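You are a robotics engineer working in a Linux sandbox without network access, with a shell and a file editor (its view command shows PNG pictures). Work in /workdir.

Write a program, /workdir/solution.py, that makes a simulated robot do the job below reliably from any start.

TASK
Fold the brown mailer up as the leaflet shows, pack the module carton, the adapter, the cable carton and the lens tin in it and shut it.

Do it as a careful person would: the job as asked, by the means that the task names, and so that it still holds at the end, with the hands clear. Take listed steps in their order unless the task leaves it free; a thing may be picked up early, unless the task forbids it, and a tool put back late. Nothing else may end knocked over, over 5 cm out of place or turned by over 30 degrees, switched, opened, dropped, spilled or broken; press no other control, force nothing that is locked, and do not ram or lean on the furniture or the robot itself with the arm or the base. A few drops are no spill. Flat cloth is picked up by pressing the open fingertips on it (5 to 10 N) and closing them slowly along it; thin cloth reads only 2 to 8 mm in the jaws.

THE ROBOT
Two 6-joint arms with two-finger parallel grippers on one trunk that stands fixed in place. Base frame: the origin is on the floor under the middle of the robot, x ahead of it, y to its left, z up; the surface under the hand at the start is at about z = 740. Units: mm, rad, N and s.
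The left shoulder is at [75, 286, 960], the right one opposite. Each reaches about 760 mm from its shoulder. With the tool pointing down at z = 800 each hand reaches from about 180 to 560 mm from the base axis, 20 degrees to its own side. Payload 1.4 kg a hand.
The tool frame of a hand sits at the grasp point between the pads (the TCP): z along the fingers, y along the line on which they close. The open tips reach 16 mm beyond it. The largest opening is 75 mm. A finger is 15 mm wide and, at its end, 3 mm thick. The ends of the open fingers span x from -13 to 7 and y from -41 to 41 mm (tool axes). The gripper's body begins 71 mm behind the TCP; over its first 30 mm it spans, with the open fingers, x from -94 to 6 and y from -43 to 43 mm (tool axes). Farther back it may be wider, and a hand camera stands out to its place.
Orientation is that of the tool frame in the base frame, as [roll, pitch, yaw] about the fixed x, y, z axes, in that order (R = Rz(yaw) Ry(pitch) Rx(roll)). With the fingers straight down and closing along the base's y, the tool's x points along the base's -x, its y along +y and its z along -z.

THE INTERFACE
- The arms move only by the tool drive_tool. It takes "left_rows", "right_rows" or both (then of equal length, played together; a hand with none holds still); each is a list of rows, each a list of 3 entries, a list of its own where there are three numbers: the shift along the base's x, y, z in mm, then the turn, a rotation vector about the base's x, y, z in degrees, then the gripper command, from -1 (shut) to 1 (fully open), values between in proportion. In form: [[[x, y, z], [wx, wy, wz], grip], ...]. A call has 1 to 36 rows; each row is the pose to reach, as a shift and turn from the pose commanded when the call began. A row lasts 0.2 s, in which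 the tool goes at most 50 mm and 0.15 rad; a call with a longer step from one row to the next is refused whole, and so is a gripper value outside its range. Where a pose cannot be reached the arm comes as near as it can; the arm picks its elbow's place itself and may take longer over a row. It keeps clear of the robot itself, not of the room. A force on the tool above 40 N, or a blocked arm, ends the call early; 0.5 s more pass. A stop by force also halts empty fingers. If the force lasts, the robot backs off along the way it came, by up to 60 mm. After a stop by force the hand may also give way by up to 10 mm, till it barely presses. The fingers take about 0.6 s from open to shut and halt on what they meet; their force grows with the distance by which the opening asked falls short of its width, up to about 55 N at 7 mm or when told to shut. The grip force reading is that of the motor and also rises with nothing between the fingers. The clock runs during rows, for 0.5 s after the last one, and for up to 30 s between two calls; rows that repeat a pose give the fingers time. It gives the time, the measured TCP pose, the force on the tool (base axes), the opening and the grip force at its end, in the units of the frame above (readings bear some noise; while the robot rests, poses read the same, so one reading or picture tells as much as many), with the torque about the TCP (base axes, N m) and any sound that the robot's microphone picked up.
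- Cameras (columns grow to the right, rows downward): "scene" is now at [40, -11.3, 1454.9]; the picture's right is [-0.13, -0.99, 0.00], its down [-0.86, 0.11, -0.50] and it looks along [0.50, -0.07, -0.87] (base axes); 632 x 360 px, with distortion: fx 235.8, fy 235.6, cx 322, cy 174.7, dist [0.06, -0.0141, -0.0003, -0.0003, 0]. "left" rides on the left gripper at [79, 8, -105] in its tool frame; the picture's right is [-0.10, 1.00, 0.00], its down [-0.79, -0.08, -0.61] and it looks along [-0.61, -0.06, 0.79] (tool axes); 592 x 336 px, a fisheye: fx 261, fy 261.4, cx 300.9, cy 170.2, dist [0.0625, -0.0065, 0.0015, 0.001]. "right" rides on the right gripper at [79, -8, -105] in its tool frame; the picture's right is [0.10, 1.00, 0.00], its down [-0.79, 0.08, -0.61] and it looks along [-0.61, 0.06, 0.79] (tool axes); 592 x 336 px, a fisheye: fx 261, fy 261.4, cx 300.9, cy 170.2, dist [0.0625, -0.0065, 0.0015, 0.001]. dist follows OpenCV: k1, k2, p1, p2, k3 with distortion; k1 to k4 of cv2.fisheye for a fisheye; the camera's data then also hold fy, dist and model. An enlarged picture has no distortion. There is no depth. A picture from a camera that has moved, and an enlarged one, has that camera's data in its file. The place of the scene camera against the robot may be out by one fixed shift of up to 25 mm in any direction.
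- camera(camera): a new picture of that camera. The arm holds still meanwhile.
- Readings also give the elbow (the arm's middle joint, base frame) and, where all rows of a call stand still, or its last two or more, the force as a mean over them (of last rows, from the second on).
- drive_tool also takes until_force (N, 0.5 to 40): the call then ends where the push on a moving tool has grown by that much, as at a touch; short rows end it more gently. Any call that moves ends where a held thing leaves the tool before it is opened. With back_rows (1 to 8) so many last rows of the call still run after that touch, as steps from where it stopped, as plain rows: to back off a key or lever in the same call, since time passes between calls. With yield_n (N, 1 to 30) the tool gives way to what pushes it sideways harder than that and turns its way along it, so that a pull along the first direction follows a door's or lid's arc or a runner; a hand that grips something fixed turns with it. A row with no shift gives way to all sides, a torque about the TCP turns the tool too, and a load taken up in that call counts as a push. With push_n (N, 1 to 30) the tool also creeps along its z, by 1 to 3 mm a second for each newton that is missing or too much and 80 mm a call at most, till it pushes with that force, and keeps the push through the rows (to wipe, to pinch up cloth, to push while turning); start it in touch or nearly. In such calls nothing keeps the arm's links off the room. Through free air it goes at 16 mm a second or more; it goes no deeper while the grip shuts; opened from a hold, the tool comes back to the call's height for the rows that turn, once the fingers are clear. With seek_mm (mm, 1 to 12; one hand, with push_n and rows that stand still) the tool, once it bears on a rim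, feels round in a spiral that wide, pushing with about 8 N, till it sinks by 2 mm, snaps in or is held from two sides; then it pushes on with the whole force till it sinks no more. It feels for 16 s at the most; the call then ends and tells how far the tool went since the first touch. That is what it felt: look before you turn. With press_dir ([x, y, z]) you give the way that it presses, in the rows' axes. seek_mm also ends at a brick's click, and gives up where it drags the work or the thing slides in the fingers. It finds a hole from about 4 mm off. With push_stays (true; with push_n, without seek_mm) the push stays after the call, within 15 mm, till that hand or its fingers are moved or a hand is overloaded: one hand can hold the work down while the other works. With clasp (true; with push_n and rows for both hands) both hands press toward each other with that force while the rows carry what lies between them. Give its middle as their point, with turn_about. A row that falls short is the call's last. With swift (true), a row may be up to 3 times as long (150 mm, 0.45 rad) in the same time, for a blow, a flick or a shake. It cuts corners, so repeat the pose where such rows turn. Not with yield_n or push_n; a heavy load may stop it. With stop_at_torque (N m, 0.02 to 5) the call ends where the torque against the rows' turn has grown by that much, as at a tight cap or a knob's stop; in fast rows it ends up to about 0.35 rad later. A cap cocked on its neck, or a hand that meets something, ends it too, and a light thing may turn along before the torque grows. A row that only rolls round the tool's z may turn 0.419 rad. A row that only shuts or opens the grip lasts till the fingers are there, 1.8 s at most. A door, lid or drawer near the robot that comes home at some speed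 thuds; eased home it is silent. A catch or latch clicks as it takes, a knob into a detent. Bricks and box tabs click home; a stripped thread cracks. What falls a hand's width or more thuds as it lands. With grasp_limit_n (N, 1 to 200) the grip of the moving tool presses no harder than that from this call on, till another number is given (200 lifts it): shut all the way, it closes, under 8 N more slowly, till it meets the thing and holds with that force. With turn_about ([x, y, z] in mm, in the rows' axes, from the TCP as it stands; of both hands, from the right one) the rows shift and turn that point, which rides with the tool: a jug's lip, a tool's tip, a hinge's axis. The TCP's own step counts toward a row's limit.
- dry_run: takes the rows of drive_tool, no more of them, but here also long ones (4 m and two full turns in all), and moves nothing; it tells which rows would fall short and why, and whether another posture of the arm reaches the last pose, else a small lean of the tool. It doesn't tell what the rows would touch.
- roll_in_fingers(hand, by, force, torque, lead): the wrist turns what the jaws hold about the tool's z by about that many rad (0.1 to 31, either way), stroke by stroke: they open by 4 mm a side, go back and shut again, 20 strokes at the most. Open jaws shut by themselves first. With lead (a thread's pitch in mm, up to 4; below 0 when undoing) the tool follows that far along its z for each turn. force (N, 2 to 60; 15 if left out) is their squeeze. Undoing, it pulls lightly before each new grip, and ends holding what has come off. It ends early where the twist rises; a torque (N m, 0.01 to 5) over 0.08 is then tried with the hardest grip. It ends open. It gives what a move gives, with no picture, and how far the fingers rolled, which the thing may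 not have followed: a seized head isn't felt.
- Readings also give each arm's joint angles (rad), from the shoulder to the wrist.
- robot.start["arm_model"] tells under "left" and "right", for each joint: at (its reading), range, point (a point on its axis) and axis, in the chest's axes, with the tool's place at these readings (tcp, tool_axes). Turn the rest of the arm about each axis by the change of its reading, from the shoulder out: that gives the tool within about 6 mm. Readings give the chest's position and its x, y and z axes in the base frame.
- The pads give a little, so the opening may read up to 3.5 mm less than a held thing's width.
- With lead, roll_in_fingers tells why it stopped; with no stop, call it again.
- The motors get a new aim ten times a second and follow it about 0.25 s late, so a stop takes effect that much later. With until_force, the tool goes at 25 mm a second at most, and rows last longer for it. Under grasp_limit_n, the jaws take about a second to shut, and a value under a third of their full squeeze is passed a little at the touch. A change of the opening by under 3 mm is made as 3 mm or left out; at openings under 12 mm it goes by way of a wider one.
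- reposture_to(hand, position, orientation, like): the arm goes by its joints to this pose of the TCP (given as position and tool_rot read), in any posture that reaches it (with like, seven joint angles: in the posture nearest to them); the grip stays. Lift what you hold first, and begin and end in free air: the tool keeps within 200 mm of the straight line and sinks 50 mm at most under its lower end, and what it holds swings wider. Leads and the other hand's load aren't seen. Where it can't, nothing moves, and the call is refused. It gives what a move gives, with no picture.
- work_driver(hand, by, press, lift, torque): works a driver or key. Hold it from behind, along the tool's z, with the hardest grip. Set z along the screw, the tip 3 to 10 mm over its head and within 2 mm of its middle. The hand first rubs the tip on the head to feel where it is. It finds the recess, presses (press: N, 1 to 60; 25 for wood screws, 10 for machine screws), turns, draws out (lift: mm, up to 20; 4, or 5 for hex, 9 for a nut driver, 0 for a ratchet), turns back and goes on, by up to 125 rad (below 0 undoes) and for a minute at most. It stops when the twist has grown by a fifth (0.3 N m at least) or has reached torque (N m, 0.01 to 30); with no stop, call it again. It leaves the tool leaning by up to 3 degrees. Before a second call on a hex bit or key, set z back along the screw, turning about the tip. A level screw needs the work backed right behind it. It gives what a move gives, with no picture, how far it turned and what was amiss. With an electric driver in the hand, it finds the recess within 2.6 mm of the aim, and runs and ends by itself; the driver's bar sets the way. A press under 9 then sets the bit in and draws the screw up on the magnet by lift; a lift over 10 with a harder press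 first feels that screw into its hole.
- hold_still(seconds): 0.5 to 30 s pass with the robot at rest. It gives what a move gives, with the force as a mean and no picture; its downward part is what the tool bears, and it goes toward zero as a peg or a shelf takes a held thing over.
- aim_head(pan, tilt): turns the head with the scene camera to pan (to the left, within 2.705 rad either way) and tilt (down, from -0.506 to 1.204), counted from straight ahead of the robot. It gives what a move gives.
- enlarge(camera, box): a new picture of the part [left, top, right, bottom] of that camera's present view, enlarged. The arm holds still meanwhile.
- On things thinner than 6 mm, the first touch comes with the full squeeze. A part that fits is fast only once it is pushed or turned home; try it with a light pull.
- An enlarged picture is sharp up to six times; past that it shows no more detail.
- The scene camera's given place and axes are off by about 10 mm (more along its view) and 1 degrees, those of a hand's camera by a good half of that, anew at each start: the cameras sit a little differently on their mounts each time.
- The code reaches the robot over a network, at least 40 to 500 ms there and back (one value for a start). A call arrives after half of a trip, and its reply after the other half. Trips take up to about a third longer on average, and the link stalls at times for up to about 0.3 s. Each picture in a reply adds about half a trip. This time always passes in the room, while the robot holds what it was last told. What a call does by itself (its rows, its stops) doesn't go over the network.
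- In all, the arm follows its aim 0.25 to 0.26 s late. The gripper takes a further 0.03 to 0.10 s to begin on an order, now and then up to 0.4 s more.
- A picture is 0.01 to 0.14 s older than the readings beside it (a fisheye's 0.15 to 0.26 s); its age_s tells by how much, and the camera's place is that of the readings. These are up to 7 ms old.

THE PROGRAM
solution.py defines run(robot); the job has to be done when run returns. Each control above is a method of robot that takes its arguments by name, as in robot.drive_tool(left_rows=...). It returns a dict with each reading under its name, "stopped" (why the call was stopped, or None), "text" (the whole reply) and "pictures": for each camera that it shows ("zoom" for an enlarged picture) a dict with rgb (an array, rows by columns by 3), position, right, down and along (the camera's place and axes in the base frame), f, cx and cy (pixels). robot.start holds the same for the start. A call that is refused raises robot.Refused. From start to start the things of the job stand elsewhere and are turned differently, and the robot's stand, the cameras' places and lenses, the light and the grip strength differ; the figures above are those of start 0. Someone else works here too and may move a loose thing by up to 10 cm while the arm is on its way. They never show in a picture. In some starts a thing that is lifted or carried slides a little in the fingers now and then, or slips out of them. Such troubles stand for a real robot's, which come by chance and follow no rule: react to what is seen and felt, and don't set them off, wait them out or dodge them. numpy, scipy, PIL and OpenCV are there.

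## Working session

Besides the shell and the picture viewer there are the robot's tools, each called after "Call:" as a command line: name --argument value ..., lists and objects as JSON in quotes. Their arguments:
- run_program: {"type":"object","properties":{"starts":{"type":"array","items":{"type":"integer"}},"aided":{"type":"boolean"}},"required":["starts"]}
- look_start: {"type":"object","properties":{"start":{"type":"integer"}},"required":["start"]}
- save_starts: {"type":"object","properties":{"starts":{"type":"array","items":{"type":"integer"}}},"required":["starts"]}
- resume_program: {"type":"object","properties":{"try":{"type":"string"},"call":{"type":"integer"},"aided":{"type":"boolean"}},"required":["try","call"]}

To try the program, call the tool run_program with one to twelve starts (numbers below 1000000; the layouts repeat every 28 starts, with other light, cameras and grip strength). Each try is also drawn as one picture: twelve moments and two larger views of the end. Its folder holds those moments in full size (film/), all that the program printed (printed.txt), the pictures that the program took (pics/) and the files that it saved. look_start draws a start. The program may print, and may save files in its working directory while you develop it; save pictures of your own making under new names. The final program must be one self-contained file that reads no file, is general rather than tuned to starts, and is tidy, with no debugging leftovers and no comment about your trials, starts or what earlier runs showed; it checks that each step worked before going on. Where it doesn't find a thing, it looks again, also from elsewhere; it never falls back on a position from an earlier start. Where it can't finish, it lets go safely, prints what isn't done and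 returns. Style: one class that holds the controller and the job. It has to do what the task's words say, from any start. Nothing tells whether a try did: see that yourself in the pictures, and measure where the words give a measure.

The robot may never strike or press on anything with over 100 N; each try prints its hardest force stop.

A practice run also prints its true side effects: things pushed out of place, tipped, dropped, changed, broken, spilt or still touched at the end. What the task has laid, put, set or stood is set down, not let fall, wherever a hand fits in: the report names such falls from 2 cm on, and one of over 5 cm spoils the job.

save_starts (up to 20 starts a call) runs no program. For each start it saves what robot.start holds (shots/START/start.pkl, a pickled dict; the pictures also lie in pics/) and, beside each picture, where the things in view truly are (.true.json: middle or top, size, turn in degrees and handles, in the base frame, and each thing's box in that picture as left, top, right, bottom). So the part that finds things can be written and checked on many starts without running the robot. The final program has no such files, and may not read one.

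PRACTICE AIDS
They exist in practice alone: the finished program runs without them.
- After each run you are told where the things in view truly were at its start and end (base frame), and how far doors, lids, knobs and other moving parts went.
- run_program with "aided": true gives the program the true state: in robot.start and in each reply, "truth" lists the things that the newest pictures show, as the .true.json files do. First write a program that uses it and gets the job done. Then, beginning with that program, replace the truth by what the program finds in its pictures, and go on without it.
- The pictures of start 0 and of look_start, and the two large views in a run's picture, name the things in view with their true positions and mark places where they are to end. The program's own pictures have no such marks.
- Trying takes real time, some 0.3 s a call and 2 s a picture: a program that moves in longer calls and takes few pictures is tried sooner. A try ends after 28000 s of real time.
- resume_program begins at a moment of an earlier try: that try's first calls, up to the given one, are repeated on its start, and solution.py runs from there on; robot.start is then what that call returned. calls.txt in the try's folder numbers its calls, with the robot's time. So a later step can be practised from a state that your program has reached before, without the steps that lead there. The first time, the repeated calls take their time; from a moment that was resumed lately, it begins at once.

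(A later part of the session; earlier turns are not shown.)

```bash
cd /workdir && cat src/b_ctl.py src/c_fold.py src/dev.py
```

```text
class Packer:
    """The controller of both arms and the job."""

    def __init__(self, robot):
        self.robot = robot
        self.reading = robot.start
        chest = np.array(robot.start["chest position"])
        self.arms = {h: make_arm(robot.start["arm_model"][h], chest) for h in HANDS}
        self.offset = {h: np.zeros(6) for h in HANDS}
        self.mount = {h: invert(self.read_pose(h)) @ make_view(robot.start["pictures"][h]).pose
                      for h in HANDS}
        self.head_fix = np.eye(4)
        self.table = 740.0
        self.box = None
        self.grip = {h: 1.0 for h in HANDS}
        self.sent, self.wanted, self.push, self.lead = {}, {}, {}, {}
        for hand in HANDS:
            self.forget_aim(hand)

    # ------------------------------------------------------------ moving

    def read_angles(self, hand):
        return np.array(self.reading[hand + "_joint angles"])[JOINTS]

    def read_pose(self, hand):
        rotation = Rotation.from_euler("xyz", self.reading[hand + "_tool_rot"]).as_matrix()
        return pose(rotation, self.reading[hand + "_position"]) @ pose(at=(0, 0, TIP))

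    def actual(self, hand):
        """Where the fingertips are, by the calibrated arm."""
        return forward(self.arms[hand], self.read_angles(hand) + self.offset[hand])

    def goal(self, hand):
        """Where the fingertips were last sent."""
        return forward(self.arms[hand], self.wanted[hand] + self.offset[hand])

    def forget_aim(self, hand):
        self.wanted[hand] = self.read_angles(hand)
        self.sent[hand] = forward(self.arms[hand], self.wanted[hand])
        self.push[hand], self.lead[hand] = np.zeros(3), np.zeros(6)

    def solve(self, hand, goal, near=None, margin=0.03):
        """Joint readings at which the fingertips are truly at the goal, or None."""
        arm, offset = self.arms[hand], self.offset[hand]
        arm = arm._replace(at=arm.at - offset)
        return inverse(arm, goal, self.wanted[hand] if near is None else near, margin)

    def plan(self, ways, speed):
        """Rows of (joint angles, push, grip) for each hand, through the ways' stations in step."""
        rows = {h: [] for h in ways}
        state = {h: (self.goal(h), self.push[h], self.grip[h]) for h in ways}
        angles = dict(self.wanted)
        for index in range(max(len(way) for way in ways.values())):
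            ends, count = {}, 1
            for hand, way in ways.items():
                station = way[min(index, len(way) - 1)]
                start, push, grip = state[hand]
                ends[hand] = (station.get("pose", start), np.array(station.get("push", push), float),
                              station.get("grip", grip))
                shift, spin = gap_between(start, ends[hand][0])
                need = (np.linalg.norm(shift) + 2 * np.linalg.norm(ends[hand][1] - push)) / speed
                need = max(need, np.linalg.norm(spin) / min(0.11, 0.012 * speed),
                           station.get("rows", 3 * abs(ends[hand][2] - grip) / 2))
                count = max(count, int(np.ceil(need - 1e-6)))
            for hand in ways:
                (start, push, grip), (end, end_push, end_grip) = state[hand], ends[hand]
                for share in np.arange(1, count + 1) / count:
                    angles[hand] = self.solve(hand, blend(start, end, share), angles[hand])
                    if angles[hand] is None:
                        raise Trouble(f"the {hand} hand cannot reach {np.round(end[:3, 3])}")
                    rows[hand].append((angles[hand], push + (end_push - push) * share,
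                                       grip + (end_grip - grip) * share))
                state[hand] = ends[hand]
        return rows

    def command(self, hand, angles, push):
        """The pose to ask for: it leads the joints' friction and winds them up for the push."""
        arm = self.arms[hand]
        self.lead[hand] = np.clip(self.lead[hand] + 3 * (angles - self.wanted[hand]), -LAG, LAG)
        self.wanted[hand], self.push[hand] = angles, push
        wind_up = jacobian(arm, angles)[1][:3].T @ push / 1000 / STIFFNESS
        asked = np.clip(angles + self.lead[hand] + wind_up, arm.limits[:, 0] + 0.015,
                        arm.limits[:, 1] - 0.015)
        return forward(arm, asked)

    def move(self, speed=30.0, **ways):
        """Leads hands through stations, at `speed` mm a row. A station is a dict that may give
        a pose, a push (N, base axes) to exert there, a grip and a least number of rows."""
        rows = self.plan(ways, speed)
        asked, last = {h: [] for h in ways}, dict(self.sent)
        for step in zip(*rows.values()):
            ends = {h: self.command(h, angles, push) for h, (angles, push, _) in zip(ways, step)}
            gaps = [gap_between(last[h], ends[h]) for h in ways]
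            count = 1 + int(max(max(np.linalg.norm(a) / 46, np.linalg.norm(b) / 0.14) for a, b in gaps))
            for hand, (_, _, grip) in zip(ways, step):
                asked[hand] += [(blend(last[hand], ends[hand], (k + 1) / count), grip) for k in range(count)]
            last = ends
        self.send(asked)

    def send(self, asked, **options):
        back = pose(at=(0, 0, -TIP))
        count = len(next(iter(asked.values())))
        for first in range(0, count, 36):
            for hand, rows in asked.items():
                origin, table = self.sent[hand] @ back, []
                for tip, grip in rows[first:first + 36]:
                    shift, spin = gap_between(origin, tip @ back)
                    table.append([shift.tolist(), np.degrees(spin).tolist(), float(np.clip(grip, -1, 1))])
                options[hand + "_rows"] = table
                self.sent[hand], self.grip[hand] = tip, grip
            self.reading = self.robot.drive_tool(**options)
            if self.reading["stopped"] or "out of reach" in self.reading["text"]:
                for hand in HANDS:
                    self.forget_aim(hand)
                raise Trouble("a move was cut short: " + self.reading["text"])

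    def settle(self, *hands, within=1.0):
        """Trims the command of free hands until they read what was wanted."""
        for _ in range(3):
            asked = {}
            for hand in hands:
                shift, spin = gap_between(self.actual(hand), self.goal(hand))
                if np.linalg.norm(shift) > within:
                    sent = self.sent[hand]
                    asked[hand] = [(pose(sent[:3, :3], sent[:3, 3] + 0.8 * shift), self.grip[hand])]
            if not asked:
                return
            self.send(asked)

    def park(self, *hands):
        """Lifts the hands and takes them out of the head camera's way."""
        ways = {}
        for hand in hands or HANDS:
            now = self.goal(hand)
            aside = pose(aim((0, 0, -1), (-1, 0, 0)), (250, -SIDE[hand] * 400, self.table + 220))
            high = blend(now, aside, 0.3)
            high[2, 3] = max(high[2, 3], self.table + 150)
            ways[hand] = [dict(pose=high, push=(0, 0, 0)), dict(pose=aside)]
        self.move(speed=40, **ways)

    # ------------------------------------------------------------ looking

    def look(self, camera="scene"):
        view = make_view(self.robot.camera(camera=camera)["pictures"][camera])
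        if camera == "scene":
            self.scene = view
            return view._replace(pose=view.pose @ self.head_fix)
        return view._replace(pose=self.actual(camera) @ self.mount[camera])

    def zoom(self, points):
        """An enlarged head picture that holds the points."""
        pixels = project(self.scene, points, self.scene.pose @ self.head_fix)
        height, width = self.scene.rgb.shape[:2]
        middle = (pixels.min(0) + pixels.max(0)) / 2
        half = np.array([width, height]) / 2 * np.clip((np.ptp(pixels, axis=0) / (width, height)).max(), 1 / 6, 1)
        middle = np.clip(middle, half, (width, height) - half)
        box = [int(round(edge)) for edge in np.r_[middle - half, middle + half]]
        view = make_view(self.robot.enlarge(camera="scene", box=box)["pictures"]["zoom"])
        return view._replace(pose=view.pose @ self.head_fix)

    def search_blank(self):
        """The flat blank's rough pose, by matching its shape anywhere on the table."""
        step, corner, half = 4.0, (-100, -800), 75
        kind = card_map(top_view(self.look(), corner, (1300, 1600), step, self.table))
        best = (0, None)
        for yaw in range(0, 360, 3):
            corners = carry(pose(rot_z(yaw)), np.c_[OUTLINE, 0 * OUTLINE[:, 0]])
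            shape = np.zeros((2 * half + 1,) * 2, np.float32)
            cv2.fillPoly(shape, [np.int32(np.round(corners[:, 1::-1] / step)) + half], 1)
            area = shape.sum()
            shape = 2 * shape - cv2.dilate(shape, np.ones((11, 11)))
            score = cv2.matchTemplate(np.maximum(kind, 0), shape, cv2.TM_CCORR) / area
            cell = np.array(np.unravel_index(score.argmax(), score.shape))
            if score.max() > best[0]:
                at = (cell + half) * step + corner
                best = (score.max(), pose(rot_z(yaw), (*at, self.table + CARD / 2)))
        return best[1] if best[0] > 0.55 else None

    def around_blank(self, margin=25):
        rim = OUTLINE + margin * unit(OUTLINE - (0, 60))
        return carry(self.box, np.c_[rim, 0 * rim[:, 0]])

    def calibrate(self):
        """Finds the joints' zero errors and the cameras' seats from views of the flat blank."""
        head = self.zoom(self.around_blank(45))
        head_seen = locate_camera(head, self.box)
        if head_seen is None:
            raise Trouble("the flat mailer cannot be made out")
        seen = {h: [] for h in HANDS}
        middle = carry(self.box, (0, 50, 0))
        # ahead, outward, height, yaw, lean forward, lean inward
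        for x, y, z, yaw, ahead, inward in [
                (-60, 150, 130, 20, 0, 0), (-40, 130, 90, 75, 15, 30), (-90, 150, 80, -15, 30, 35),
                (-70, 190, 110, 40, -15, 5), (20, 210, 90, 100, 25, 10), (-120, 140, 100, 10, 25, -12),
                (-40, 170, 70, 60, -5, 45), (-50, 140, 80, -30, 5, 15)]:
            ways = {}
            for hand in HANDS:
                s = SIDE[hand]
                rotation = rot_x(s * inward) @ rot_y(-ahead) @ rot_z(s * yaw) @ aim((0, 0, -1), (-1, 0, 0))
                at = np.array([min(middle[0], 470) + x, 0.5 * middle[1] - s * y, self.table + z])
                for _ in range(8):
                    try:
                        way = [dict(pose=pose(rotation, at))]
                        if self.solve(hand, way[0]["pose"], margin=0.12) is not None:
                            self.plan({hand: way}, 30)
                            ways[hand] = way
                            break
                    except Trouble:
                        pass
                    at += (-10, -s * 15, 0)
            if ways:
                self.move(**{h: way + [dict(rows=1)] for h, way in ways.items()})
            for hand in ways:
                found = locate_camera(self.look(hand), self.box)
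                if found is not None:
                    seen[hand].append((self.read_angles(hand), *found))
        if min(len(views) for views in seen.values()) < 4:
            raise Trouble("the hands' cameras do not see the flat mailer")
        self.fit_calibration(seen, head.pose, head_seen[0])

    def fit_calibration(self, seen, head_read, head_seen):
        spread = np.r_[([0.025] * 6 + [4] * 3 + [0.01] * 3) * 2, 30, 30, 2, 0.05]
        play = np.diag([0.8] * 3 + [0.003] * 3) ** 2
        whiten = {h: [np.linalg.inv(np.linalg.cholesky(cov + play)) for _, _, cov in seen[h]] for h in HANDS}

        def world(x):
            blank = pose(turn([0, 0, x[27]]) @ self.box[:3, :3], self.box[:3, 3] + x[24:27])
            return blank @ invert(self.box)

        def misfit(x):
            parts = [x / spread]
            for hand, own in zip(HANDS, (x[:12], x[12:24])):
                for (angles, camera, _), weight in zip(seen[hand], whiten[hand]):
                    model = forward(self.arms[hand], angles + own[:6]) @ self.mount[hand] @ nudge(own[6:])
                    error = invert(world(x) @ camera) @ model
                    parts.append(weight @ np.r_[error[:3, 3], turn_vector(error[:3, :3])])
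            return np.concatenate(parts)

        fit = least_squares(misfit, np.zeros(28), x_scale=spread, loss="soft_l1", f_scale=2)
        for hand, own in zip(HANDS, (fit.x[:12], fit.x[12:24])):
            self.offset[hand], self.mount[hand] = own[:6], self.mount[hand] @ nudge(own[6:])
        self.head_fix = invert(head_read) @ world(fit.x) @ head_seen
        self.box = world(fit.x) @ self.box
        self.table = self.box[2, 3] - CARD / 2
        self.note("calibration", [len(seen[h]) for h in HANDS], np.degrees(self.offset["left"]), np.degrees(self.offset["right"]), fit.x[6:9], fit.x[18:21], fit.fun[28:].std(), self.box[:3, 3], heading(self.box))

    def get_ready(self):
        self.park()
        for pan, tilt in [(0, 1.0), (0.4, 0.9), (-0.4, 0.9)]:
            self.reading = self.robot.aim_head(pan=pan, tilt=tilt)
            self.box = self.search_blank()
            if self.box is not None:
                return self.calibrate()
        raise Trouble("the flat mailer is not in sight")


    # ------------------------------------------------------------ working on the mailer

    def at(self, rotation, point, part=(0, 0, 0), push=None, **more):
        """A station in the mailer's frame that brings a part of the hand to a point."""
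        if push is not None:
            more["push"] = self.box[:3, :3] @ push
        return dict(pose=self.box @ pose(rotation, np.subtract(point, rotation @ part)), **more)

    def where(self, hand, part=(0, 0, 0)):
        return carry(invert(self.box) @ self.actual(hand), part)

    def on_arc(self, rotation, crease, degrees, radius, part=(0, 0, 0), inward=0, onward=0, **more):
        """A station on a panel's outer face, pushing toward the crease and on round it."""
        along, normal = swung(crease, degrees)
        return self.at(rotation, crease.origin + radius * along - CARD / 2 * normal, part,
                       onward * normal - inward * along, **more)

    def fold_felt(self, hand, crease, part=(0, 0, 0)):
        """How far a panel is folded whose outer face the hand bears on."""
        arm = self.where(hand, part) - crease.origin
        out, up = arm @ crease.out, arm @ crease.up
        return (np.degrees(np.arctan2(up, out) + CARD / 2 / np.hypot(up, out)) + 90) % 360 - 90

    def hold(self, hand, rotation, point, force, grip=-1):
        """Presses the card to the table."""
        point = np.array([*point, 3.5])
        self.move(**{hand: [self.at(rotation, point + (0, 0, 45), grip=grip), self.at(rotation, point + (0, 0, 10))]})
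        self.move(speed=6, **{hand: [self.at(rotation, point), dict(push=(0, 0, -force))]})

    def let_go(self, hand, height=40):
        self.move(speed=10, **{hand: [dict(push=(0, 0, 0)), dict(pose=pose(at=(0, 0, height)) @ self.goal(hand))]})

    def meet_edge(self, hand, rotation, grip, edge, out, force):
        """Sets a pad on the table beside a flat panel and pushes it against the panel's edge."""
        part, edge, out = pad_tip(rotation, grip, out), np.array([*edge, -1.0]), np.array(out, float)
        self.move(**{hand: [self.at(rotation, edge + 11 * out + (0, 0, 35), part, grip=grip),
                            self.at(rotation, edge + 11 * out + (0, 0, 10), part)]})
        self.move(speed=3, **{hand: [self.at(rotation, edge + 11 * out, part, (0, 0, -1.5)),
                                     self.at(rotation, edge, part),
                                     self.at(rotation, edge, part, -force * out - (0, 0, 1.5))]})
        return part

    def press_fold(self, hand, crease, degrees, part=(0, 0, 0), limit=12, seconds=6):
        """Bears on a panel until it is folded that far, and gives the crease time to set."""
        normal = self.box[:3, :3] @ swung(crease, degrees)[1]
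        for _ in range(5):
            short = degrees - self.fold_felt(hand, crease, part)
            self.note('   short', short, self.push[hand] @ normal)
            if short < 3 or self.push[hand] @ normal > limit:
                break
            self.move(speed=3, **{hand: [dict(push=self.push[hand] + normal * min(0.16 * short, 2.5))]})
        self.reading = self.robot.hold_still(seconds=seconds)
        return self.fold_felt(hand, crease, part)
    def note(self, *a):
        print(f"[{self.robot.n}]", *[np.round(x, 2).tolist() if isinstance(x, (np.ndarray, float, np.floating)) else x for x in a])

    def mark(self, name):
        import pickle
        d = {k: v for k, v in self.__dict__.items() if k != 'robot'}
        d['reading'] = {k: v for k, v in d['reading'].items() if k != 'pictures'}
        d['arms'] = {h: tuple(a) for h, a in d['arms'].items()}
        d['scene'] = tuple(d['scene']._replace(rgb=d['scene'].rgb * 0))
        pickle.dump((self.robot.n, d), open(f'mark_{name}.pkl', 'wb'))
        print('MARK', name, 'call', self.robot.n, 'clock', self.reading.get('clock'))

    def state(self, **k):
        pass

    def tell(self, label='', hands=HANDS, pic=False):
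        if pic: self.snap()
        shown = self.__dict__.setdefault('shown', {})
        s = ' '.join(f"{k}={v:.0f}" for k, v in sorted(self.robot.fresh.items()) if abs(v - shown.get(k, 0)) > 1.4 or (not hands and abs(v) > 1.4))
        shown.update({k: v for k, v in self.robot.fresh.items() if f'{k}=' in s})
        m = [x for x in self.robot.truth or [] if x['name'] == 'brown mailer']
        b = f" box{[int(c) for c in m[0]['centre']]} {m[0]['yaw']:.0f} t{m[0]['tilt']}" if m else ''
        if b != shown.get('box'): s += b; shown['box'] = b
        for h in hands:
            B = invert(self.box)
            s += f" | {h[0]} at{np.round(carry(B, self.actual(h)[:3, 3])).astype(int).tolist()} err{np.round(B[:3,:3] @ (self.actual(h)[:3, 3] - self.goal(h)[:3, 3])).astype(int).tolist()} F{np.round(B[:3,:3] @ self.reading[h + '_force']).astype(int).tolist()}"
        print(f"[{self.robot.n}] {label}: {s}".replace(', ', ','))

    def snap(self):
        return self.zoom(carry(self.box, [(-230, -130, 0), (230, -130, 0), (-150, 200, 60), (150, 200, 60)]))


class Proxy:
    def __init__(self, robot, n=0):
        self._r, self.n, self.start, self.Refused, self.truth, self.log = robot, n, robot.start, robot.Refused, robot.start.get('truth'), []
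        self.known, self.fresh = {}, {}
    def __getattr__(self, name):
        f = getattr(self._r, name)
        def call(**k):
            self.n += 1
            r = f(**k)
            self.truth = r.get('truth', self.truth)
            if 'truth' in r:
                self.fresh = {short(x['name']): x['now'] for x in r['truth'] if 'now' in x}; self.known.update(self.fresh)
            self.log.append((self.n, name, k, {a: b for a, b in r.items() if a != 'pictures'}))
            for line in r['text'].split('\n'):
                if any(w in line.lower() for w in ('sound', 'click', 'thud', 'heard', 'crack')): print(f'[{self.n}] SOUND', line)
            return r
        return call


def run(robot):
    import pickle, base64, zlib, traceback, time
    t0 = time.time()
    if STATE:
        n, d = pickle.loads(zlib.decompress(base64.b64decode(STATE)))
        p = Packer.__new__(Packer); p.__dict__.update(d); p.robot = Proxy(robot, n)
        p.arms = {h: Arm(*a) for h, a in p.arms.items()}; p.scene = View(*p.scene)
    else:
        p = Packer(Proxy(robot))
    try:
        experiment(p)
    except Exception:
        print(traceback.format_exc()[-1800:])
    pickle.dump(p.robot.log, open('log.pkl', 'wb'))
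    print('real time', round(time.time() - t0), 'cpu', round(time.process_time()))


def mkst(p):
    def st(R, at, push=None, off=(0, 0, 0), **k):
        B = p.box
        if push is not None: k['push'] = B[:3, :3] @ np.array(push, float)
        return dict(pose=B @ pose(R, np.array(at, float) - R @ np.array(off, float)), **k)
    return st

def ang(p, name):
    return p.robot.fresh.get(name, float('nan'))

def short(name):
    name = name.replace('brown mailer ', '')
    for a, b in [('left ', 'l'), ('right ', 'r'), ('lid wing', 'W'), ('wall top', 'T'), ('outer wall', 'O'), ('inner wall', 'I'), ('front ear', 'fe'), ('back ear', 'be'), ('front wall', 'F'), ('back wall', 'B'), ('tuck flap', 'K'), ('lid', 'L')]:
        name = name.replace(a, b)
    return name

def refit(p):
    p.park(); v = p.snap(); cam = locate_camera(v, p.box)
    if cam:
        b = v.pose @ invert(cam[0]) @ p.box; p.box = pose(rot_z(heading(b)), (*b[:2, 3], p.table + 1.5))
    p.note('box', cam is not None, p.box[:3, 3], heading(p.box))
```

```bash
cd /workdir && cat x.py && cat build.py fake.py opt.py
```

```text
def steady(p,h):
    R=tilt(h,20,27); s=SIDE[h]
    p.move(**{h:[p.at(R,(s*70,-30,120),grip=-1),p.at(R,(s*22,-5,70))]}); p.hold(h,R,(s*22,-5),14)
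def ears(p,h):
    s=SIDE[h]; n=h[0]
    ear=Crease(np.array([s*95,56.5,11]),(s,0,0),(0,-1,0))
    p.move(**{h:[p.at(tilt(h,48,5),(s*190,80,70),grip=-1),p.at(tilt(h,48,0),(s*175,92,25)),p.at(tilt(h,48,0),(s*136,90,12))]})
    for e,r,o,a,b,c in [(-10,41,5,48,0,0),(20,41,5,48,0,0),(55,40,4,46,12,0),(90,39,3,45,28,0),(120,39,4,35,38,20),(146,39,5,25,42,20)]:
        along,normal=swung(ear,e); p.state(**{n+'be':max(e,-9)})
        p.move(speed=9,**{h:[p.at(tilt(h,a,b,c),ear.origin+r*along-(o+1.5)*normal,push=0.8*normal)]}); p.tell(f'be {e}',[h])
    p.robot.hold_still(seconds=3); p.state(**{n+'be':80})
    p.move(speed=15,**{h:[p.at(tilt(h,30,35,10),(s*72,2,25),push=(0,0,0)),p.at(tilt(h,30,30,10),(s*85,-10,75))]}); p.tell('be',[])
    ear=Crease(np.array([s*95,-56.5,11]),(s,0,0),(0,1,0))
    p.move(**{h:[p.at(tilt(h,40,20,90),(s*140,-88,80)),p.at(tilt(h,44,20,90),(s*136,-86,12))]})
    for e,r,o,b in [(-10,41,3,20),(20,41,3,20),(55,40,4,15),(90,39,4,8),(120,39,4,2),(146,39,4,0)]:
        along,normal=swung(ear,e); p.state(**{n+'fe':max(e,-9)})
        p.move(speed=9,**{h:[p.at(tilt(h,45,b,90),ear.origin+r*along-(o+1.5)*normal,push=0.8*normal)]}); p.tell(f'fe {e}',[h])
    p.robot.hold_still(seconds=3)
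    p.state(**{n+'fe':85}); p.move(speed=12,**{h:[p.at(tilt(h,35,5,90),(s*70,-14,35),push=(0,0,0)),p.at(tilt(h,35,10,90),(s*85,-14,85))]}); p.tell('fe',[])
def aside(p,h):
    s=SIDE[h]; p.let_go(h,75); p.move(**{h:[p.at(tilt(h,30,15),(s*190,-20,110))]})
def roll(p,h):
    s=SIDE[h]; n=h[0]; out=np.array([s,0,0]); V=-24
    O=Crease(np.array([s*98.2,V,0]),out,(0,0,1))
    def on(o,t,r): return O.origin+58*swung(O,o)[0]+r*swung(O,t)[0]
    R=tilt(h,10,0); p.move(**{h:[p.at(R,(s*215,V,60),grip=0)]})
    part=p.meet_edge(h,R,0,(s*220.8,V),out,5); p.tell('edge',[h])
    for o,t,r,N,f in [(1,6,64.6,5,0.3),(3,16,64.6,5,0.5),(5,32,64,4.5,0.5),(5,50,63,3.5,0.5),(5,65,62,2.5,0.5)]:
        along,normal=swung(O,t); p.state(**{n+'O':o,n+'T':t-o})
        p.move(speed=4,**{h:[p.at(R,on(o,t,r)-1.5*normal,part,f*normal-N*along)]}); p.tell(f'lift {t}',[h])
    R=tilt(h,22,0); p.state(**{n+'O':0,n+'T':30})
    p.move(speed=12,**{h:[p.at(R,(s*225,V,52),part,(0,0,0)),p.at(R,(s*235,V,20),part),p.at(R,(s*225,V,5),part)]}); p.tell('set',[]); p.mark('set'+n)
    for u,w,a,b,t in [(209,7,22,0,32),(187,30,20,10,55),(169,41,15,20,75)]:
        p.state(**{n+'T':t}); p.move(speed=7,**{h:[p.at(tilt(h,a,b),(s*u,V,w),part,(-s*1.5,0,0))]}); p.tell(f'under {t}',[h])
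    p.move(speed=8,**{h:[p.at(tilt(h,15,20),on(3,75,41),push=(0,0,0),grip=-1,rows=4),dict(rows=2)]}); p.tell(f'pinch {p.reading[h+"_finger_gap"]}',[h])
    for o,t in [(15,77),(35,80),(55,84),(75,87),(90,90)]:
        p.state(**{n+'O':o,n+'T':t-o}); p.move(speed=7,**{h:[p.at(tilt(h,90-t,20),on(o,t,41),push=2*swung(O,o)[1])]}); p.tell(f'carry {o}',[h])
    p.mark('carry'+n)
    p.state(**{n+'O':52,n+'T':15}); p.move(speed=12,**{h:[p.at(tilt(h,10,20),(s*125,V,102),push=(0,0,0),grip=0.7,rows=3),p.at(tilt(h,15,20),(s*160,V,135))]}); p.tell('loose',[])
    R=tilt(h,15,20); part=pad_tip(R,0.7,-out); T=Crease(np.array([s*96,V,58]),(0,0,1),-out)
    p.move(speed=20,**{h:[p.at(R,(s*190,V,125),part),p.at(R,(s*180,V,85),part)]})
    p.state(**{n+'O':90,n+'T':0}); p.move(speed=10,**{h:[p.at(R,(s*135,V,97),part),p.at(R,(s*100,V,102),part,(-s*1.5,0,0))]}); p.tell('up',[h])
    for t,r,a,f in [(35,44,15,1),(65,44,12,1),(90,42,10,1),(115,42,6,1),(138,44,2,1)]:
        p.state(**{n+'T':min(t,90),n+'I':max(t-90,0)}); p.move(speed=6,**{h:[p.on_arc(tilt(h,a,20),T,t,r,part,onward=f)]}); p.tell(f'over {t}',[h])
    p.state(**{n+'I':60}); p.move(speed=6,**{h:[p.at(tilt(h,0,20),(s*96,V,16),push=(0,0,-1))]}); p.tell('in',[h]); p.mark('in'+n)
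    p.state(**{n+'I':90}); p.move(speed=6,**{h:[p.at(tilt(h,0,20),(s*94.7,V,14),push=(0,0,0),grip=-0.6,rows=6),dict(rows=2)]}); p.tell(f'near {p.reading[h+"_finger_gap"]} {p.reading[h+"_gripper_force"]}',[h])
    p.move(**{h:[dict(grip=-0.9,rows=2),dict(rows=3)]}); p.tell(f'squeezed {p.reading[h+"_finger_gap"]} {p.reading[h+"_gripper_force"]}',[h])
    p.move(speed=12,**{h:[dict(grip=0,rows=3),p.at(tilt(h,0,20),(s*94.7,V-15,80))]}); p.tell('rolled',[]); p.mark('rolled'+n)
def experiment(p):
    p.state(F=85,B=88,lfe=-9,rfe=-9,lbe=-9,rbe=-9)
    p.state(rfe=85,rbe=78)
    roll(p,'right')
    aside(p,'left'); p.park(); p.tell('end',[],pic=True); p.mark('end')
"""build.py EXPERIMENT [RUN MARK]: dev solution.py (and core.py for offline use)"""
import sys,glob,base64,zlib,pickle
src=''.join(open(f).read() for f in sorted(glob.glob('/workdir/src/[a-z]_*.py')))+open('/workdir/src/dev.py').read()
open('/workdir/core.py','w').write(src+'\nSTATE=None\n')
if len(sys.argv)>1:
    st=None
    if len(sys.argv)>3:
        d=glob.glob(f'/workdir/runs/{int(sys.argv[2]):03d}_*')[0]; raw=open(f'{d}/mark_{sys.argv[3]}.pkl','rb').read()
        st=base64.b64encode(zlib.compress(raw)).decode(); print('resume',d,'call',pickle.loads(raw)[0])
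    open('/workdir/solution.py','w').write(src+'\n\n'+open(sys.argv[1]).read()+f'\nSTATE={st!r}\n')
"""offline check of solution.py: a perfect robot that only follows its commands.
fake.py [v] [pic:i,j,k]  The experiment may call p.state(F=90,...) to tell the card's angles."""
import sys,runpy,pickle,base64,zlib,numpy as np,os
sys.path.insert(0,'/workdir'); import g3
os.chdir('/workdir/tmp')
g=runpy.run_path('/workdir/solution.py')
n,d=pickle.loads(zlib.decompress(base64.b64decode(g['STATE'])))
P=g['Packer']; p=P.__new__(P); p.__dict__.update(d); p.arms={h:g['Arm'](*a) for h,a in p.arms.items()}
class R:
    n=0; truth=[]; known={}
    def hold_still(s,**k): return p.reading
p.robot=R(); frames=[]; A={}
def S(): return {h:(p.goal(h),p.grip[h],p.wanted[h]+p.offset[h]) for h in g3.HANDS}
def send(asked,**k):
    for h,rows in asked.items():
        p.sent[h],p.grip[h]=rows[-1]
        q=np.zeros(7); q[g['JOINTS']]=p.wanted[h]; p.reading[h+'_joint angles']=q
    frames.append((S(),dict(A),p.box.copy())); cmd={h:(p.sent[h],p.grip[h],g['inverse'](p.arms[h],p.sent[h],p.wanted[h],0)) for h in g3.HANDS}; gap=g3.hands_gap(cmd); bg=min(g3.body_gap(h,*v) for h,v in cmd.items())
    if 'v' in sys.argv or gap<20 or bg<15: print(len(frames)-1,*[f"{h[0]}{len(r)} {np.round(p.wanted[h],1)}" for h,r in asked.items()],g3.report(*frames[-1],lim=2),f'cmd {gap:.0f} body {bg:.0f}')
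p.send=send; p.tell=p.mark=p.snap=p.look=lambda *a,**k:None
p.state=lambda **k:A.update(k)
G=g['experiment'].__globals__; G['refit']=lambda p:p.park(); G['ang']=lambda p,n:float(A.get(n,0.))
try: g['experiment'](p); print('ok',len(frames))
finally:
    for a in sys.argv:
        if a.startswith('pic:'): g3.show([frames[int(i)] for i in a[4:].split(',')])
"""search hand orientations that clear the card in several states"""
from g3 import *
from reach import noise
def clearance(h,R,at,grip,states,B,part=(0,0,0),skip=('floor',),tipfree=6):
    G,g,q=hs(B,h,R,at,grip,part)
    if q is None: return -99,'noik',None
    H=hand_points(h,G,g); far=carry(invert(G),H)[:,2]<-tipfree
    P=np.r_[H[far][::2],arm_points(h,q)]; best=(body_gap(h,G,g,q)-30,'body')
    deep=carry(invert(G),P)[:,2]<-30
    best=min(best,(P[deep][:,2].min()-740,'table'))
    for A in states:
        for n,d in card_gaps(P,A,B).items():
            if n in skip: d=d[deep]
            best=min(best,(d.min(),n))
    return best[0],best[1],q
def search(h,at,states,leans,bears,rolls=(0,),grip=-1,xs=(410,440),top=6,**k):
    out=[]
    for l in leans:
        for b in bears:
            for r in rolls:
                R=lean(l,b)@rot_z(r); res=[clearance(h,R,at,grip,states,BOX(x),**k) for x in xs]
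                c=min(res,key=lambda t:t[0])
                if c[2] is not None: out.append((round(c[0],1),c[1],l,b,r,np.round(c[2],1).tolist(),round(noise(h,c[2]))))
    print(h,at)
    for o in sorted(out,reverse=True)[:top]: print('  ',*o)
def search2(h,at,states,sides,aheads,spins,grip=-1,xs=(410,440),top=4,**k):
    out=[]
    for l in sides:
        for b in aheads:
            for r in spins:
                res=[clearance(h,tilt(h,l,b,r),at,grip,states,BOX(x),**k) for x in xs]
                c=min(res,key=lambda t:t[0])
                if c[2] is not None: out.append((round(c[0],1),c[1],l,b,r,np.round(c[2],1).tolist(),round(noise(h,c[2]))))
    print(h,at)
    for o in sorted(out,reverse=True)[:top]: print('  ',*o)
UP=dict(F=86,B=88); EARS=dict(UP,lfe=88,lbe=78,rfe=88,rbe=78); LEFT=dict(EARS,lfe=90,lbe=90,lO=90,lT=90,lI=90)
```

```bash
cd /workdir && cat g3.py reach.py && sed -n '/^def experiment/,$p' runs/024_start4/solution.py | cut -c1-400 | grep -v '^STATE' && cat runs/027_start4/printed.txt | cut -c1-220; ls runs/027_start4 runs/027_start4/film
```

```text
"""offline geometry: hands, arms, card; clearances and pictures"""
from core import *
from scipy.spatial import ConvexHull, cKDTree
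import pickle
np.set_printoptions(precision=2,suppress=True,linewidth=200)
_d=pickle.load(open('/workdir/shots/4/start.pkl','rb'))
ARM={h:make_arm(_d['arm_model'][h],np.array(_d['chest position'])) for h in HANDS}
SEC=[(16,-6,6,3),(4,-16,6,4.5),(-5,-24,6,6),(-16,-34,6,9),(-25,-44,6,12),(-36,-56,6,16),(-46,-75,6,20),(-52,-94,6,21),(-66,-94,6,22)]
def boxv(x,y,z): return np.array([(a,b,c) for a in x for b in y for c in z],float)
def cyl(a,b,r,n=12):
    a,b=np.array(a,float),np.array(b,float); z=unit(b-a); x=unit(np.cross(z,[0.3,0.5,0.81])); y=np.cross(z,x); t=np.arange(n)*2*np.pi/n
    ring=r*(np.outer(np.cos(t),x)+np.outer(np.sin(t),y)); return np.r_[a+ring,b+ring]
def surf(V,step):
    out=[V]
    for s in ConvexHull(V).simplices:
        T=V[s]; e=[np.linalg.norm(T[(i+1)%3]-T[(i+2)%3]) for i in range(3)]; k=int(np.argmin(e)); a,b,c=T[k],T[(k+1)%3],T[(k+2)%3]
        for t in np.linspace(0,1,int(max(e)/step)+2)[1:]:
            p,q=a+(b-a)*t,a+(c-a)*t; out.append(np.linspace(p,q,int(np.linalg.norm(p-q)/step)+2))
    P=np.vstack(out); return P[np.unique(np.round(P/(0.6*step)),axis=0,return_index=True)[1]] if step>2 else P[np.unique(np.round(P/0.9),axis=0,return_index=True)[1]]
FING=[np.r_[boxv(a[1:3],(0,a[3]),(a[0]-16,)),boxv(b[1:3],(0,b[3]),(b[0]-16,))] for a,b in zip(SEC,SEC[1:])]
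FP=np.vstack([surf(V,1.5 if i<1 else 2.5 if i<4 else 4) for i,V in enumerate(FING)])
def body(h):
    s=-SIDE[h]
    return [boxv((-94,6),(-43,43),(-82,-111)),cyl((-44,0,-111),(-44,0,-175),30),boxv((75,97),(8*s-12,8*s+12),(-122,-146)),cyl((0,0,-135),(80,8*s,-138),6,6)]
BP={h:np.vstack([surf(V,5) for V in body(h)]) for h in HANDS}
def half(grip): return (grip+1)/2*38
def hand_pieces(h,G,grip):
    P=[(V+(0,half(grip),0))*(1,s,1) for V in FING for s in(1,-1)]+body(h)
    return [carry(G,V) for V in P]
def hand_points(h,G,grip):
    return carry(G,np.r_[FP+(0,half(grip),0),(FP+(0,half(grip),0))*(1,-1,1),BP[h]])
def arm_caps(h,q,arm=None):
    tip,P,A=chain(arm or ARM[h],q)
    c=carry(tip,(-44,0,-183))
    return [(P[1],P[2],38),(P[2],P[3],30),(P[3]-A[3]*15,P[3]+A[3]*15,32),(P[3],P[4],28),(P[4]+A[4]*-5,c+(c-P[4])*0.3,30)]
def arm_points(h,q,arm=None):
    out=[]
    for a,b,r in arm_caps(h,q,arm):
        n=int(np.linalg.norm(b-a)/10)+2; ring=cyl(a,b,r,16)[:16]-a
        out+=[(np.linspace(a,b,n)[:,None]+ring).reshape(-1,3)]
    return np.vstack(out)
# ---- card
def mir(P,s): return np.array(P,float)*(s,1)
def sym(P): P=np.array(P,float); return np.r_[P,P[::-1]*(-1,1)]
PAN={'floor':(None,None,None,sym([(96.7,-55),(96.7,55)])),
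 'F':('floor',(0,-56.5),(-1,0),sym([(95,-57),(95,-113.8)])),
 'B':('floor',(0,56.5),(1,0),sym([(95,57),(95,114)])),
 'L':('B',(0,114.7),(1,0),sym([(87.3,115),(87.3,224)])),
 'K':('L',(0,224.2),(1,0),sym([(82.3,225),(82.3,254),(76,270),(61,276.2)]))}
for n,s in(('l',-1),('r',1)):
    ear=[(95.5,59.3),(142.8,59.3),(146.3,63),(146.3,96.4),(121.6,110.4),(95.5,112.3)]
    PAN[n+'fe']=('F',(95*s,0),(0,-s),mir(ear,s)*(1,-1)); PAN[n+'be']=('B',(95*s,0),(0,-s),mir(ear,s))
    PAN[n+'O']=('floor',(98.2*s,0),(0,-s),mir([(98.5,-58),(156.2,-58),(156.2,58),(98.5,58)],s))
    PAN[n+'T']=(n+'O',(156.2*s,0),(0,-s),mir([(156.2,-53.7),(163.1,-53.7),(163.1,53.7),(156.2,53.7)],s))
    PAN[n+'I']=(n+'T',(163.1*s,0),(0,-s),mir([(163.1,-53.6),(218,-50.8),(218,50.8),(163.1,53.6)],s))
    PAN[n+'W']=('L',(87.3*s,0),(0,-s),mir([(87.5,117.3),(102.8,122.2),(120.2,138.6),(135.6,163.4),(135.6,200.6),(87.5,217.8)],s))
def panel_poses(A):
    out={}
    for n,(par,pt,ax,poly) in PAN.items():
        if par is None:
            R=rot_x(-A.get('tilt',0)); p=np.array([0,56.5,0]); out[n]=pose(R,p-R@p); continue
        R=turn(np.radians(A.get(n,0))*np.r_[ax,0.]); p=np.r_[pt,0.]; out[n]=out[par]@pose(R,p-R@p)
    return out
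EQ={n:ConvexHull(v[3]).equations for n,v in PAN.items()}
def card_gaps(P,A,B=np.eye(4)):
    """signed distance of points to each panel"""
    out={}
    for n,M in panel_poses(A).items():
        Q=carry(invert(B@M),P); a=(Q[:,:2]@EQ[n][:,:2].T+EQ[n][:,2]).max(1); b=np.abs(Q[:,2])-1.5
        out[n]=np.where((a>0)&(b>0),np.hypot(a,b),np.maximum(a,b))
    return out
def card_pieces(A,B): return [carry(B@M,np.r_[np.c_[PAN[n][3],PAN[n][3][:,0]*0+1.5],np.c_[PAN[n][3],PAN[n][3][:,0]*0-1.5]]) for n,M in panel_poses(A).items()]
def ik(h,G,margin=0.08,arm=None):
    s=SIDE[h]
    for q0 in ([0.4*s,0.9,1.3,0.9,1.57,0.],[0.6*s,0.8,2.2,-0.5,1.57,0.]):
        q=inverse(arm or ARM[h],G,np.array(q0),margin)
        if q is not None: return q
def hands_gap(S,arms=ARM):
    P={h:np.r_[hand_points(h,G,g)[::3],arm_points(h,q,arms[h])] for h,(G,g,q) in S.items()}
    return cKDTree(P['left']).query(P['right'])[0].min()
def body_gap(h,G,g,q):
    P=np.r_[hand_points(h,G,g)[::3],arm_points(h,q)]; P=P[np.linalg.norm(P-(60,-300*SIDE[h],960),axis=1)>120]
    d=np.abs(P-(0,0,890))-(135,380,25); return np.linalg.norm(np.maximum(d,0),axis=1).min()+min(d.max(1).min(),0)
def report(S,A,B,lim=6):
    """S: hand -> (pose, grip, q)"""
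    s=''
    for h,(G,g,q) in S.items():
        P=hand_points(h,G,g)
        if q is not None: P=np.r_[P,arm_points(h,q)]
        s+=f' {h[0]}:'+('' if q is not None else 'NOIK ')
        for n,d in card_gaps(P,A,B).items():
            if d.min()<lim: s+=f"{n}={d.min():.1f}(z{carry(invert(G),P[d.argmin()])[2]:.0f}) "
        if P[:,2].min()-B[2,3]+1.5<lim: s+=f'table={P[:,2].min()-B[2,3]+1.5:.1f} '
    if len(S)==2 and all(v[2] is not None for v in S.values()): s+=f' hands {hands_gap(S):.0f}'
    return s
def render(pieces,B,az,el,scale=1.0,size=(420,340),centre=(0,10,60)):
    """orthographic, z-buffered; az 0 looks from the robot"""
    f=np.array([np.sin(np.radians(-az))*np.cos(np.radians(el)),np.cos(np.radians(az))*np.cos(np.radians(el)),-np.sin(np.radians(el))])
    r=np.array([np.cos(np.radians(az)),np.sin(np.radians(az)),0]); R=np.array([r,np.cross(f,r),f])
    im=np.full((size[1],size[0],3),235,np.uint8); Z=np.full(im.shape[:2],1e9,np.float32)
    for V,col in pieces:
        Q=(carry(invert(B),V)-centre)@R.T*scale+(size[0]/2,size[1]/2,0); H=ConvexHull(Q,qhull_options='QJ')
        for s,e in zip(H.simplices,H.equations):
            if e[2]>-0.02: continue
            T=Q[s]; x0,y0=np.maximum(np.floor(T[:,:2].min(0)),0).astype(int); x1,y1=np.minimum(np.ceil(T[:,:2].max(0))+1,size).astype(int)
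            if x1<=x0 or y1<=y0: continue
            m=np.zeros((y1-y0,x1-x0),np.uint8); cv2.fillConvexPoly(m,np.int32((T[:,:2]-(x0,y0))*16),1,8,4)
            X,Y=np.meshgrid(np.arange(x0,x1),np.arange(y0,y1)); z=np.clip(-(e[0]*X+e[1]*Y+e[3])/e[2],T[:,2].min(),T[:,2].max())
            k=(m>0)&(z<Z[y0:y1,x0:x1]); Z[y0:y1,x0:x1][k]=z[k]; im[y0:y1,x0:x1][k]=np.clip(np.array(col)*(0.62+0.38*(e[:3]@unit([0.4,-0.6,-0.7]))),0,255)
    E=np.zeros(Z.shape,bool); E[1:]|=np.abs(np.diff(Z,axis=0))>6; E[:,1:]|=np.abs(np.diff(Z,axis=1))>6; im[E]//=3
    return im
def scene(S,A,B):
    P=[(V,(110,170,230)) for V in card_pieces(A,B)]
    for h,(G,g,q) in S.items():
        col=(230,140,110) if h=='left' else (120,200,120)
        P+=[(V,col) for V in hand_pieces(h,G,g)]
        if q is not None: P+=[(cyl(a,b,r,10),(215,215,215)) for a,b,r in arm_caps(h,q)[1:]]
    return P
def show(frames,views=((0,20),(90,0)),cols=None,scale=0.8,out='/workdir/tmp/a.png',**k):
    from mont import mont
    ims=[render(scene(S,A,B),B,*v,scale=scale,**k) for S,A,B in frames for v in views]
    mont(ims,cols or min(len(ims),4),out,1,[i//len(views) for i in range(len(ims))])
def BOX(x=440,y=0,yaw=-90): return pose(rot_z(yaw),(x,y,741.5))
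def hs(B,h,R,at,g=-1,off=(0,0,0)):
    G=B@pose(R,np.array(at,float)-R@np.array(off,float)); return (G,g,ik(h,G))
if __name__=='__main__':
    B=BOX(469,-13,-95); fr=[]
    for A,l,r in [({},(aim((0.2,0,-1),(-1,0,0)),(10,10,1.5),1),(aim((0,0.12,-1),(1,0,0)),(30,-126,25),-1)),
                  (dict(F=90,B=90,lfe=90,rfe=90,lbe=90,rbe=90,lO=90,lT=90,lI=90,rO=45,L=20,K=60,lW=80),(aim((0.3,0,-1),(0,-1,0)),(-30,0,1.5),-1),(aim((-0.4,0,-1),(0,-1,0)),(190,0,80),-1))]:
        S={'left':hs(B,'left',*l),'right':hs(B,'right',*r)}; print(report(S,A,B)); fr.append((S,A,B))
    show(fr)
from core import *
import pickle,sys
d=pickle.load(open('/workdir/shots/4/start.pkl','rb'))
ARM={h:make_arm(d['arm_model'][h],np.array(d['chest position'])) for h in HANDS}
def ik(h,G):
    for q0 in ([0.4,0.9,1.3,0.9,1.5,0.],[0.6,0.8,2.2,-0.5,1.5,0.]):
        q=inverse(ARM[h],G,np.array(q0),0.08)
        if q is not None: return q
def noise(h,q):
    Jm=jacobian(ARM[h],q)[1].copy(); Jm[:3]/=1000
    return np.linalg.norm(np.abs(np.linalg.inv(Jm.T))[:3]@[.6,.6,.6,.1,.1,.1])
def show(at):
    """rows: lean from vertical; columns: azimuth the fingers point to (0 ahead, 90 inward); cell: force noise"""
    print('right hand at',at); az=range(-90,271,30); print('    ',*[f'{a:4d}' for a in az])
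    for lean in (0,15,30,45,60,75):
        row=[]
        for a in az:
            z=rot_z(a)@rot_y(-lean)@[0,0,-1.]; best=None
            for r in (0,90,180,270):
                q=ik('right',pose(aim(z,(-0.77,-0.64,-0.9) if lean>5 else (-1,0,0))@rot_z(r),at))
                if q is not None: best=min(best or 99,noise('right',q))
            row.append(f'{best:4.0f}' if best else '   .')
        print(f'{lean:4d}',*row)
if __name__=='__main__':
    for at in [(280,-70,730),(375,0,745),(375,-100,800),(440,-100,800),(520,-100,760)]: show(at)
def experiment(p):
    # floor lift and front wall
    U=68
    p.hold('left',lean(40,-100,(-1,0,0)),(-50,90),16); p.tell('hold',['left'])
    R=lean(20,0,(1,0,0)); back=Crease(np.array([U,56.5,0]),(0,-1,0),(0,0,1))
    part=p.meet_edge('right',R,0.0,(U,-113.8),(0,-1,0),3.5); p.tell('edge',['right'])
    for t,r,n,f in [(3,170,3.5,0.5),(8,170,3.5,1),(16,169,3,1.5),(30,168,2.5,1.5),(45,166,1.5,1.2),(60,160,0.5,1.2),(78,146,0.5,1.2)]:
        p.state(tilt=t,B=t); p.move(speed=5 if t<10 else 9,right=[p.on_arc(lean(min(20,90-t),0,(1,0,0)),back,t,r,part,n,f)]); p.tell(f'to {t}',['right'])
    def pinch(floor,wall,**k):
        at=back.origin+113*swung(back,floor)[0]+33*swung(back,wall)[0]
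        return p.at(lean(90-wall,0,(1,0,0)),at,**k)
    p.move(speed=8,right=[pinch(77,81,grip=-1,rows=5),dict(rows=2)]); p.tell(f'pinch {p.reading["right_finger_gap"]}',['right'])
    p.robot.hold_still(seconds=3)
    p.state(tilt=55,B=55,F=20); p.move(speed=10,right=[pinch(55,70,push=(0,0,0))]); p.tell(f'down',['right'])
    p.let_go('left',25); p.move(left=[p.at(lean(40,-90,(-1,0,0)),(-205,88,60))]); p.tell('free',['right'])
    for a,b in [(30,76),(12,83)]:
        p.state(tilt=a,B=42,F=b-a); p.move(speed=10,right=[pinch(a,b,push=(0,0,-1))]); p.tell(f'down {a}',['right'])
    p.state(tilt=0,F=90); p.move(speed=8,right=[pinch(0,90,push=(0,0,-3))]); p.tell('down',['right'])
    RL=lean(38,-85)
    p.move(left=[p.at(RL,(-205,12,85)),p.at(RL,(-60,12,80))]); p.hold("left",RL,(-50,12),14); p.tell('hold'); p.mark('upright')
    R=lean(10,0,(1,0,0)); front=Crease(np.array([U,-56.5,0]),(0,-1,0),(0,0,1)); part=pad_tip(R,0,(0,-1,0))
    p.move(speed=8,right=[p.on_arc(R,front,88,36,part,0,1,grip=0,rows=4)]); p.tell('open',['right'])
    for t,r,n,f in [(90,45,0,2.5),(105,44,0,3),(125,44,0,4),(150,44,0,5)]:
        p.state(F=t); p.move(speed=5,right=[p.on_arc(R,front,t,r,part,n,f)]); p.tell(f'to {t} felt {p.fold_felt("right",front,part):.0f}',['right'])
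    print('felt',p.press_fold('right',front,152,part)); p.tell('set',[])
    p.state(F=90); p.move(speed=8,right=[p.on_arc(R,front,t,r,part) for t,r in[(125,46),(100,48),(70,55),(65,85)]]); p.tell('done',[]); p.mark('front')
    # back wall
    def back(u): return Crease(np.array([u,56.5,0]),(0,1,0),(0,0,1))
    p.move(right=[p.at(lean(35,50),(160,-30,130),grip=-1),p.on_arc(lean(58,60),back(165),30,188)]); 
    p.let_go('left',75); p.move(left=[p.at(lean(45,-80),(-125,-15,75))]); p.hold('left',lean(45,-80),(-125,-15),14); p.tell('hold',['left']); p.mark('half')
    p.move(speed=12,right=[p.on_arc(lean(58,60),back(110),25,190),p.on_arc(lean(58,62),back(56),25,190)]); p.tell('hook',['right'])
    for t,r,u,l,b,f in [(42,188,56,58,68,0.3),(60,184,56,58,78,0.7),(85,182,56,55,90,1.2),(108,175,50,45,90,1.5),(118,110,20,35,90,2.5),(135,100,10,35,90,3),(146,75,10,35,90,4.5),(150,46,10,35,90,7)]:
        p.state(B=t+3); p.move(speed=10,right=[p.on_arc(lean(l,b),back(u),t,r,onward=f)]); p.tell(f'to {t} felt {p.fold_felt("right",back(u)):.0f}',['right'])
    print('felt',p.press_fold('right',back(10),150)); p.tell('set',[])
    p.state(B=88); p.move(speed=10,right=[p.on_arc(lean(35,90),back(u),t,r) for t,r,u in [(125,50,10),(100,60,20),(70,70,40)]]+[p.at(lean(35,80),(190,100,70))]); p.tell('done',[]); p.mark('back')
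    p.let_go('left',75); p.park(); p.tell('end',[],pic=True); p.mark('walls')

[113] edge:  | r at[202,-25,1] err[0,-1,-1] F[5,-6,3]
[114] lift 6: rI=2 rO=2 rT=2 | r at[201,-25,10] err[-1,-1,1] F[6,-1,-1]
[115] lift 16: rI=5 rO=5 rT=5 | r at[200,-25,22] err[0,-1,0] F[5,-4,0]
[116] lift 32: rI=9 rO=8 rT=10 | r at[194,-25,39] err[2,-1,-2] F[4,0,0]
[117] lift 50: rI=14 rO=12 rT=15 | r at[186,-25,54] err[7,-1,-2] F[5,-2,0]
[118] lift 65: rO=9 rT=30 | r at[177,-26,60] err[12,-2,-3] F[4,0,0]
[119] set: B=80 F=78 L=6 lbe=-9 lfe=-9 rI=-1 rO=0 rT=9 rfe=85
MARK setr call 119 clock 248.0
[120] under 32:  | r at[201,-26,10] err[10,-2,-4] F[4,0,0]
[121] under 55: rI=10 rO=7 rT=28 | r at[177,-23,36] err[8,1,-1] F[2,4,0]
[122] under 75: rI=13 rO=15 rT=43 | r at[150,-20,47] err[-1,4,1] F[2,3,0]
[123] pinch 2.1: rI=11 rT=48 | r at[165,-20,44] err[-1,4,2] F[-1,1,0]
[124] carry 15: rI=7 rO=29 rT=39 box[418,-15,742] -89 t0 | r at[157,-20,58] err[-6,4,3] F[3,-5,-3]
[125] carry 35: rI=2 rO=50 rT=25 box[418,-16,741] -89 t0 | r at[143,-20,75] err[-10,4,1] F[1,-5,-5]
[126] carry 55: rI=-1 rO=66 rT=17 rbe=83 box[418,-16,742] -89 t0 | r at[126,-20,84] err[-9,4,-4] F[0,0,-7]
[127] carry 75: rI=-4 rO=78 rT=12 rbe=86 box[419,-16,742] -89 t1 | r at[110,-20,90] err[-5,4,-7] F[6,-6,-6]
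[128] carry 90: rI=-5 rO=87 rT=10 rbe=89 rfe=89 box[418,-16,742] -89 t0 | r at[99,-22,90] err[0,2,-9] F[3,-3,-5]
MARK carryr call 128 clock 261.7
[129] loose: B=79 F=78 lbe=-9 lfe=-9 rI=1 rT=24 rfe=85 box[418,-16,741] -89 t0
[131] up: rO=79 rT=30 rbe=86 rfe=86 | r at[127,-24,95] err[-4,0,1] F[2,-2,0]
[132] over 35: rI=5 rO=89 rT=37 rbe=89 rfe=89 | r at[102,-24,88] err[-1,0,1] F[1,-1,1]
[133] over 65: rI=13 rO=92 rT=55 rbe=96 rfe=96 | r at[86,-24,72] err[-2,0,0] F[2,-3,5]
[134] over 90: rI=27 rT=62 rbe=98 rfe=98 | r at[83,-24,57] err[-3,0,3] F[1,-1,3]
[135] over 115: rI=52 rT=65 | r at[87,-24,40] err[-3,0,2] F[5,-4,4]
[136] over 138: rI=71 rT=62 | r at[92,-20,31] err[-6,4,6] F[-1,2,3]
[137] in: rI=82 rT=59 rbe=94 rfe=94 | r at[89,-20,20] err[-7,4,4] F[2,-1,3]
MARK inr call 137 clock 277.4
[138] near 16.8 20.0: F=80 rI=113 rO=90 rT=55 rbe=89 rfe=89 | r at[92,-20,18] err[-3,4,4] F[2,-2,3]
[139] squeezed 8.3 49.4: B=81 rI=123 rT=57 | r at[95,-20,18] err[1,4,4] F[2,0,4]
[140] rolled: B=81 F=81 lfe=-9 rI=68 rO=52 rT=33 rbe=80 rfe=85
MARK rolledr call 140 clock 285.7
[144] end: lfe=-9 rI=68 rO=52 rT=33 rfe=85
MARK end call 144 clock 293.1
real time 62 cpu 1
runs/027_start4:
calls.txt
film
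film.png
log.pkl
mark_carryr.pkl
mark_end.pkl
mark_inr.pkl
mark_rolledr.pkl
mark_setr.pkl
pics
printed.txt
solution.py

runs/027_start4/film:
00_184s.png
01_196s.png
02_208s.png
03_208s.png
04_219s.png
05_233s.png
06_246s.png
07_259s.png
08_274s.png
09_274s.png
10_289s.png
11_294s.png
```

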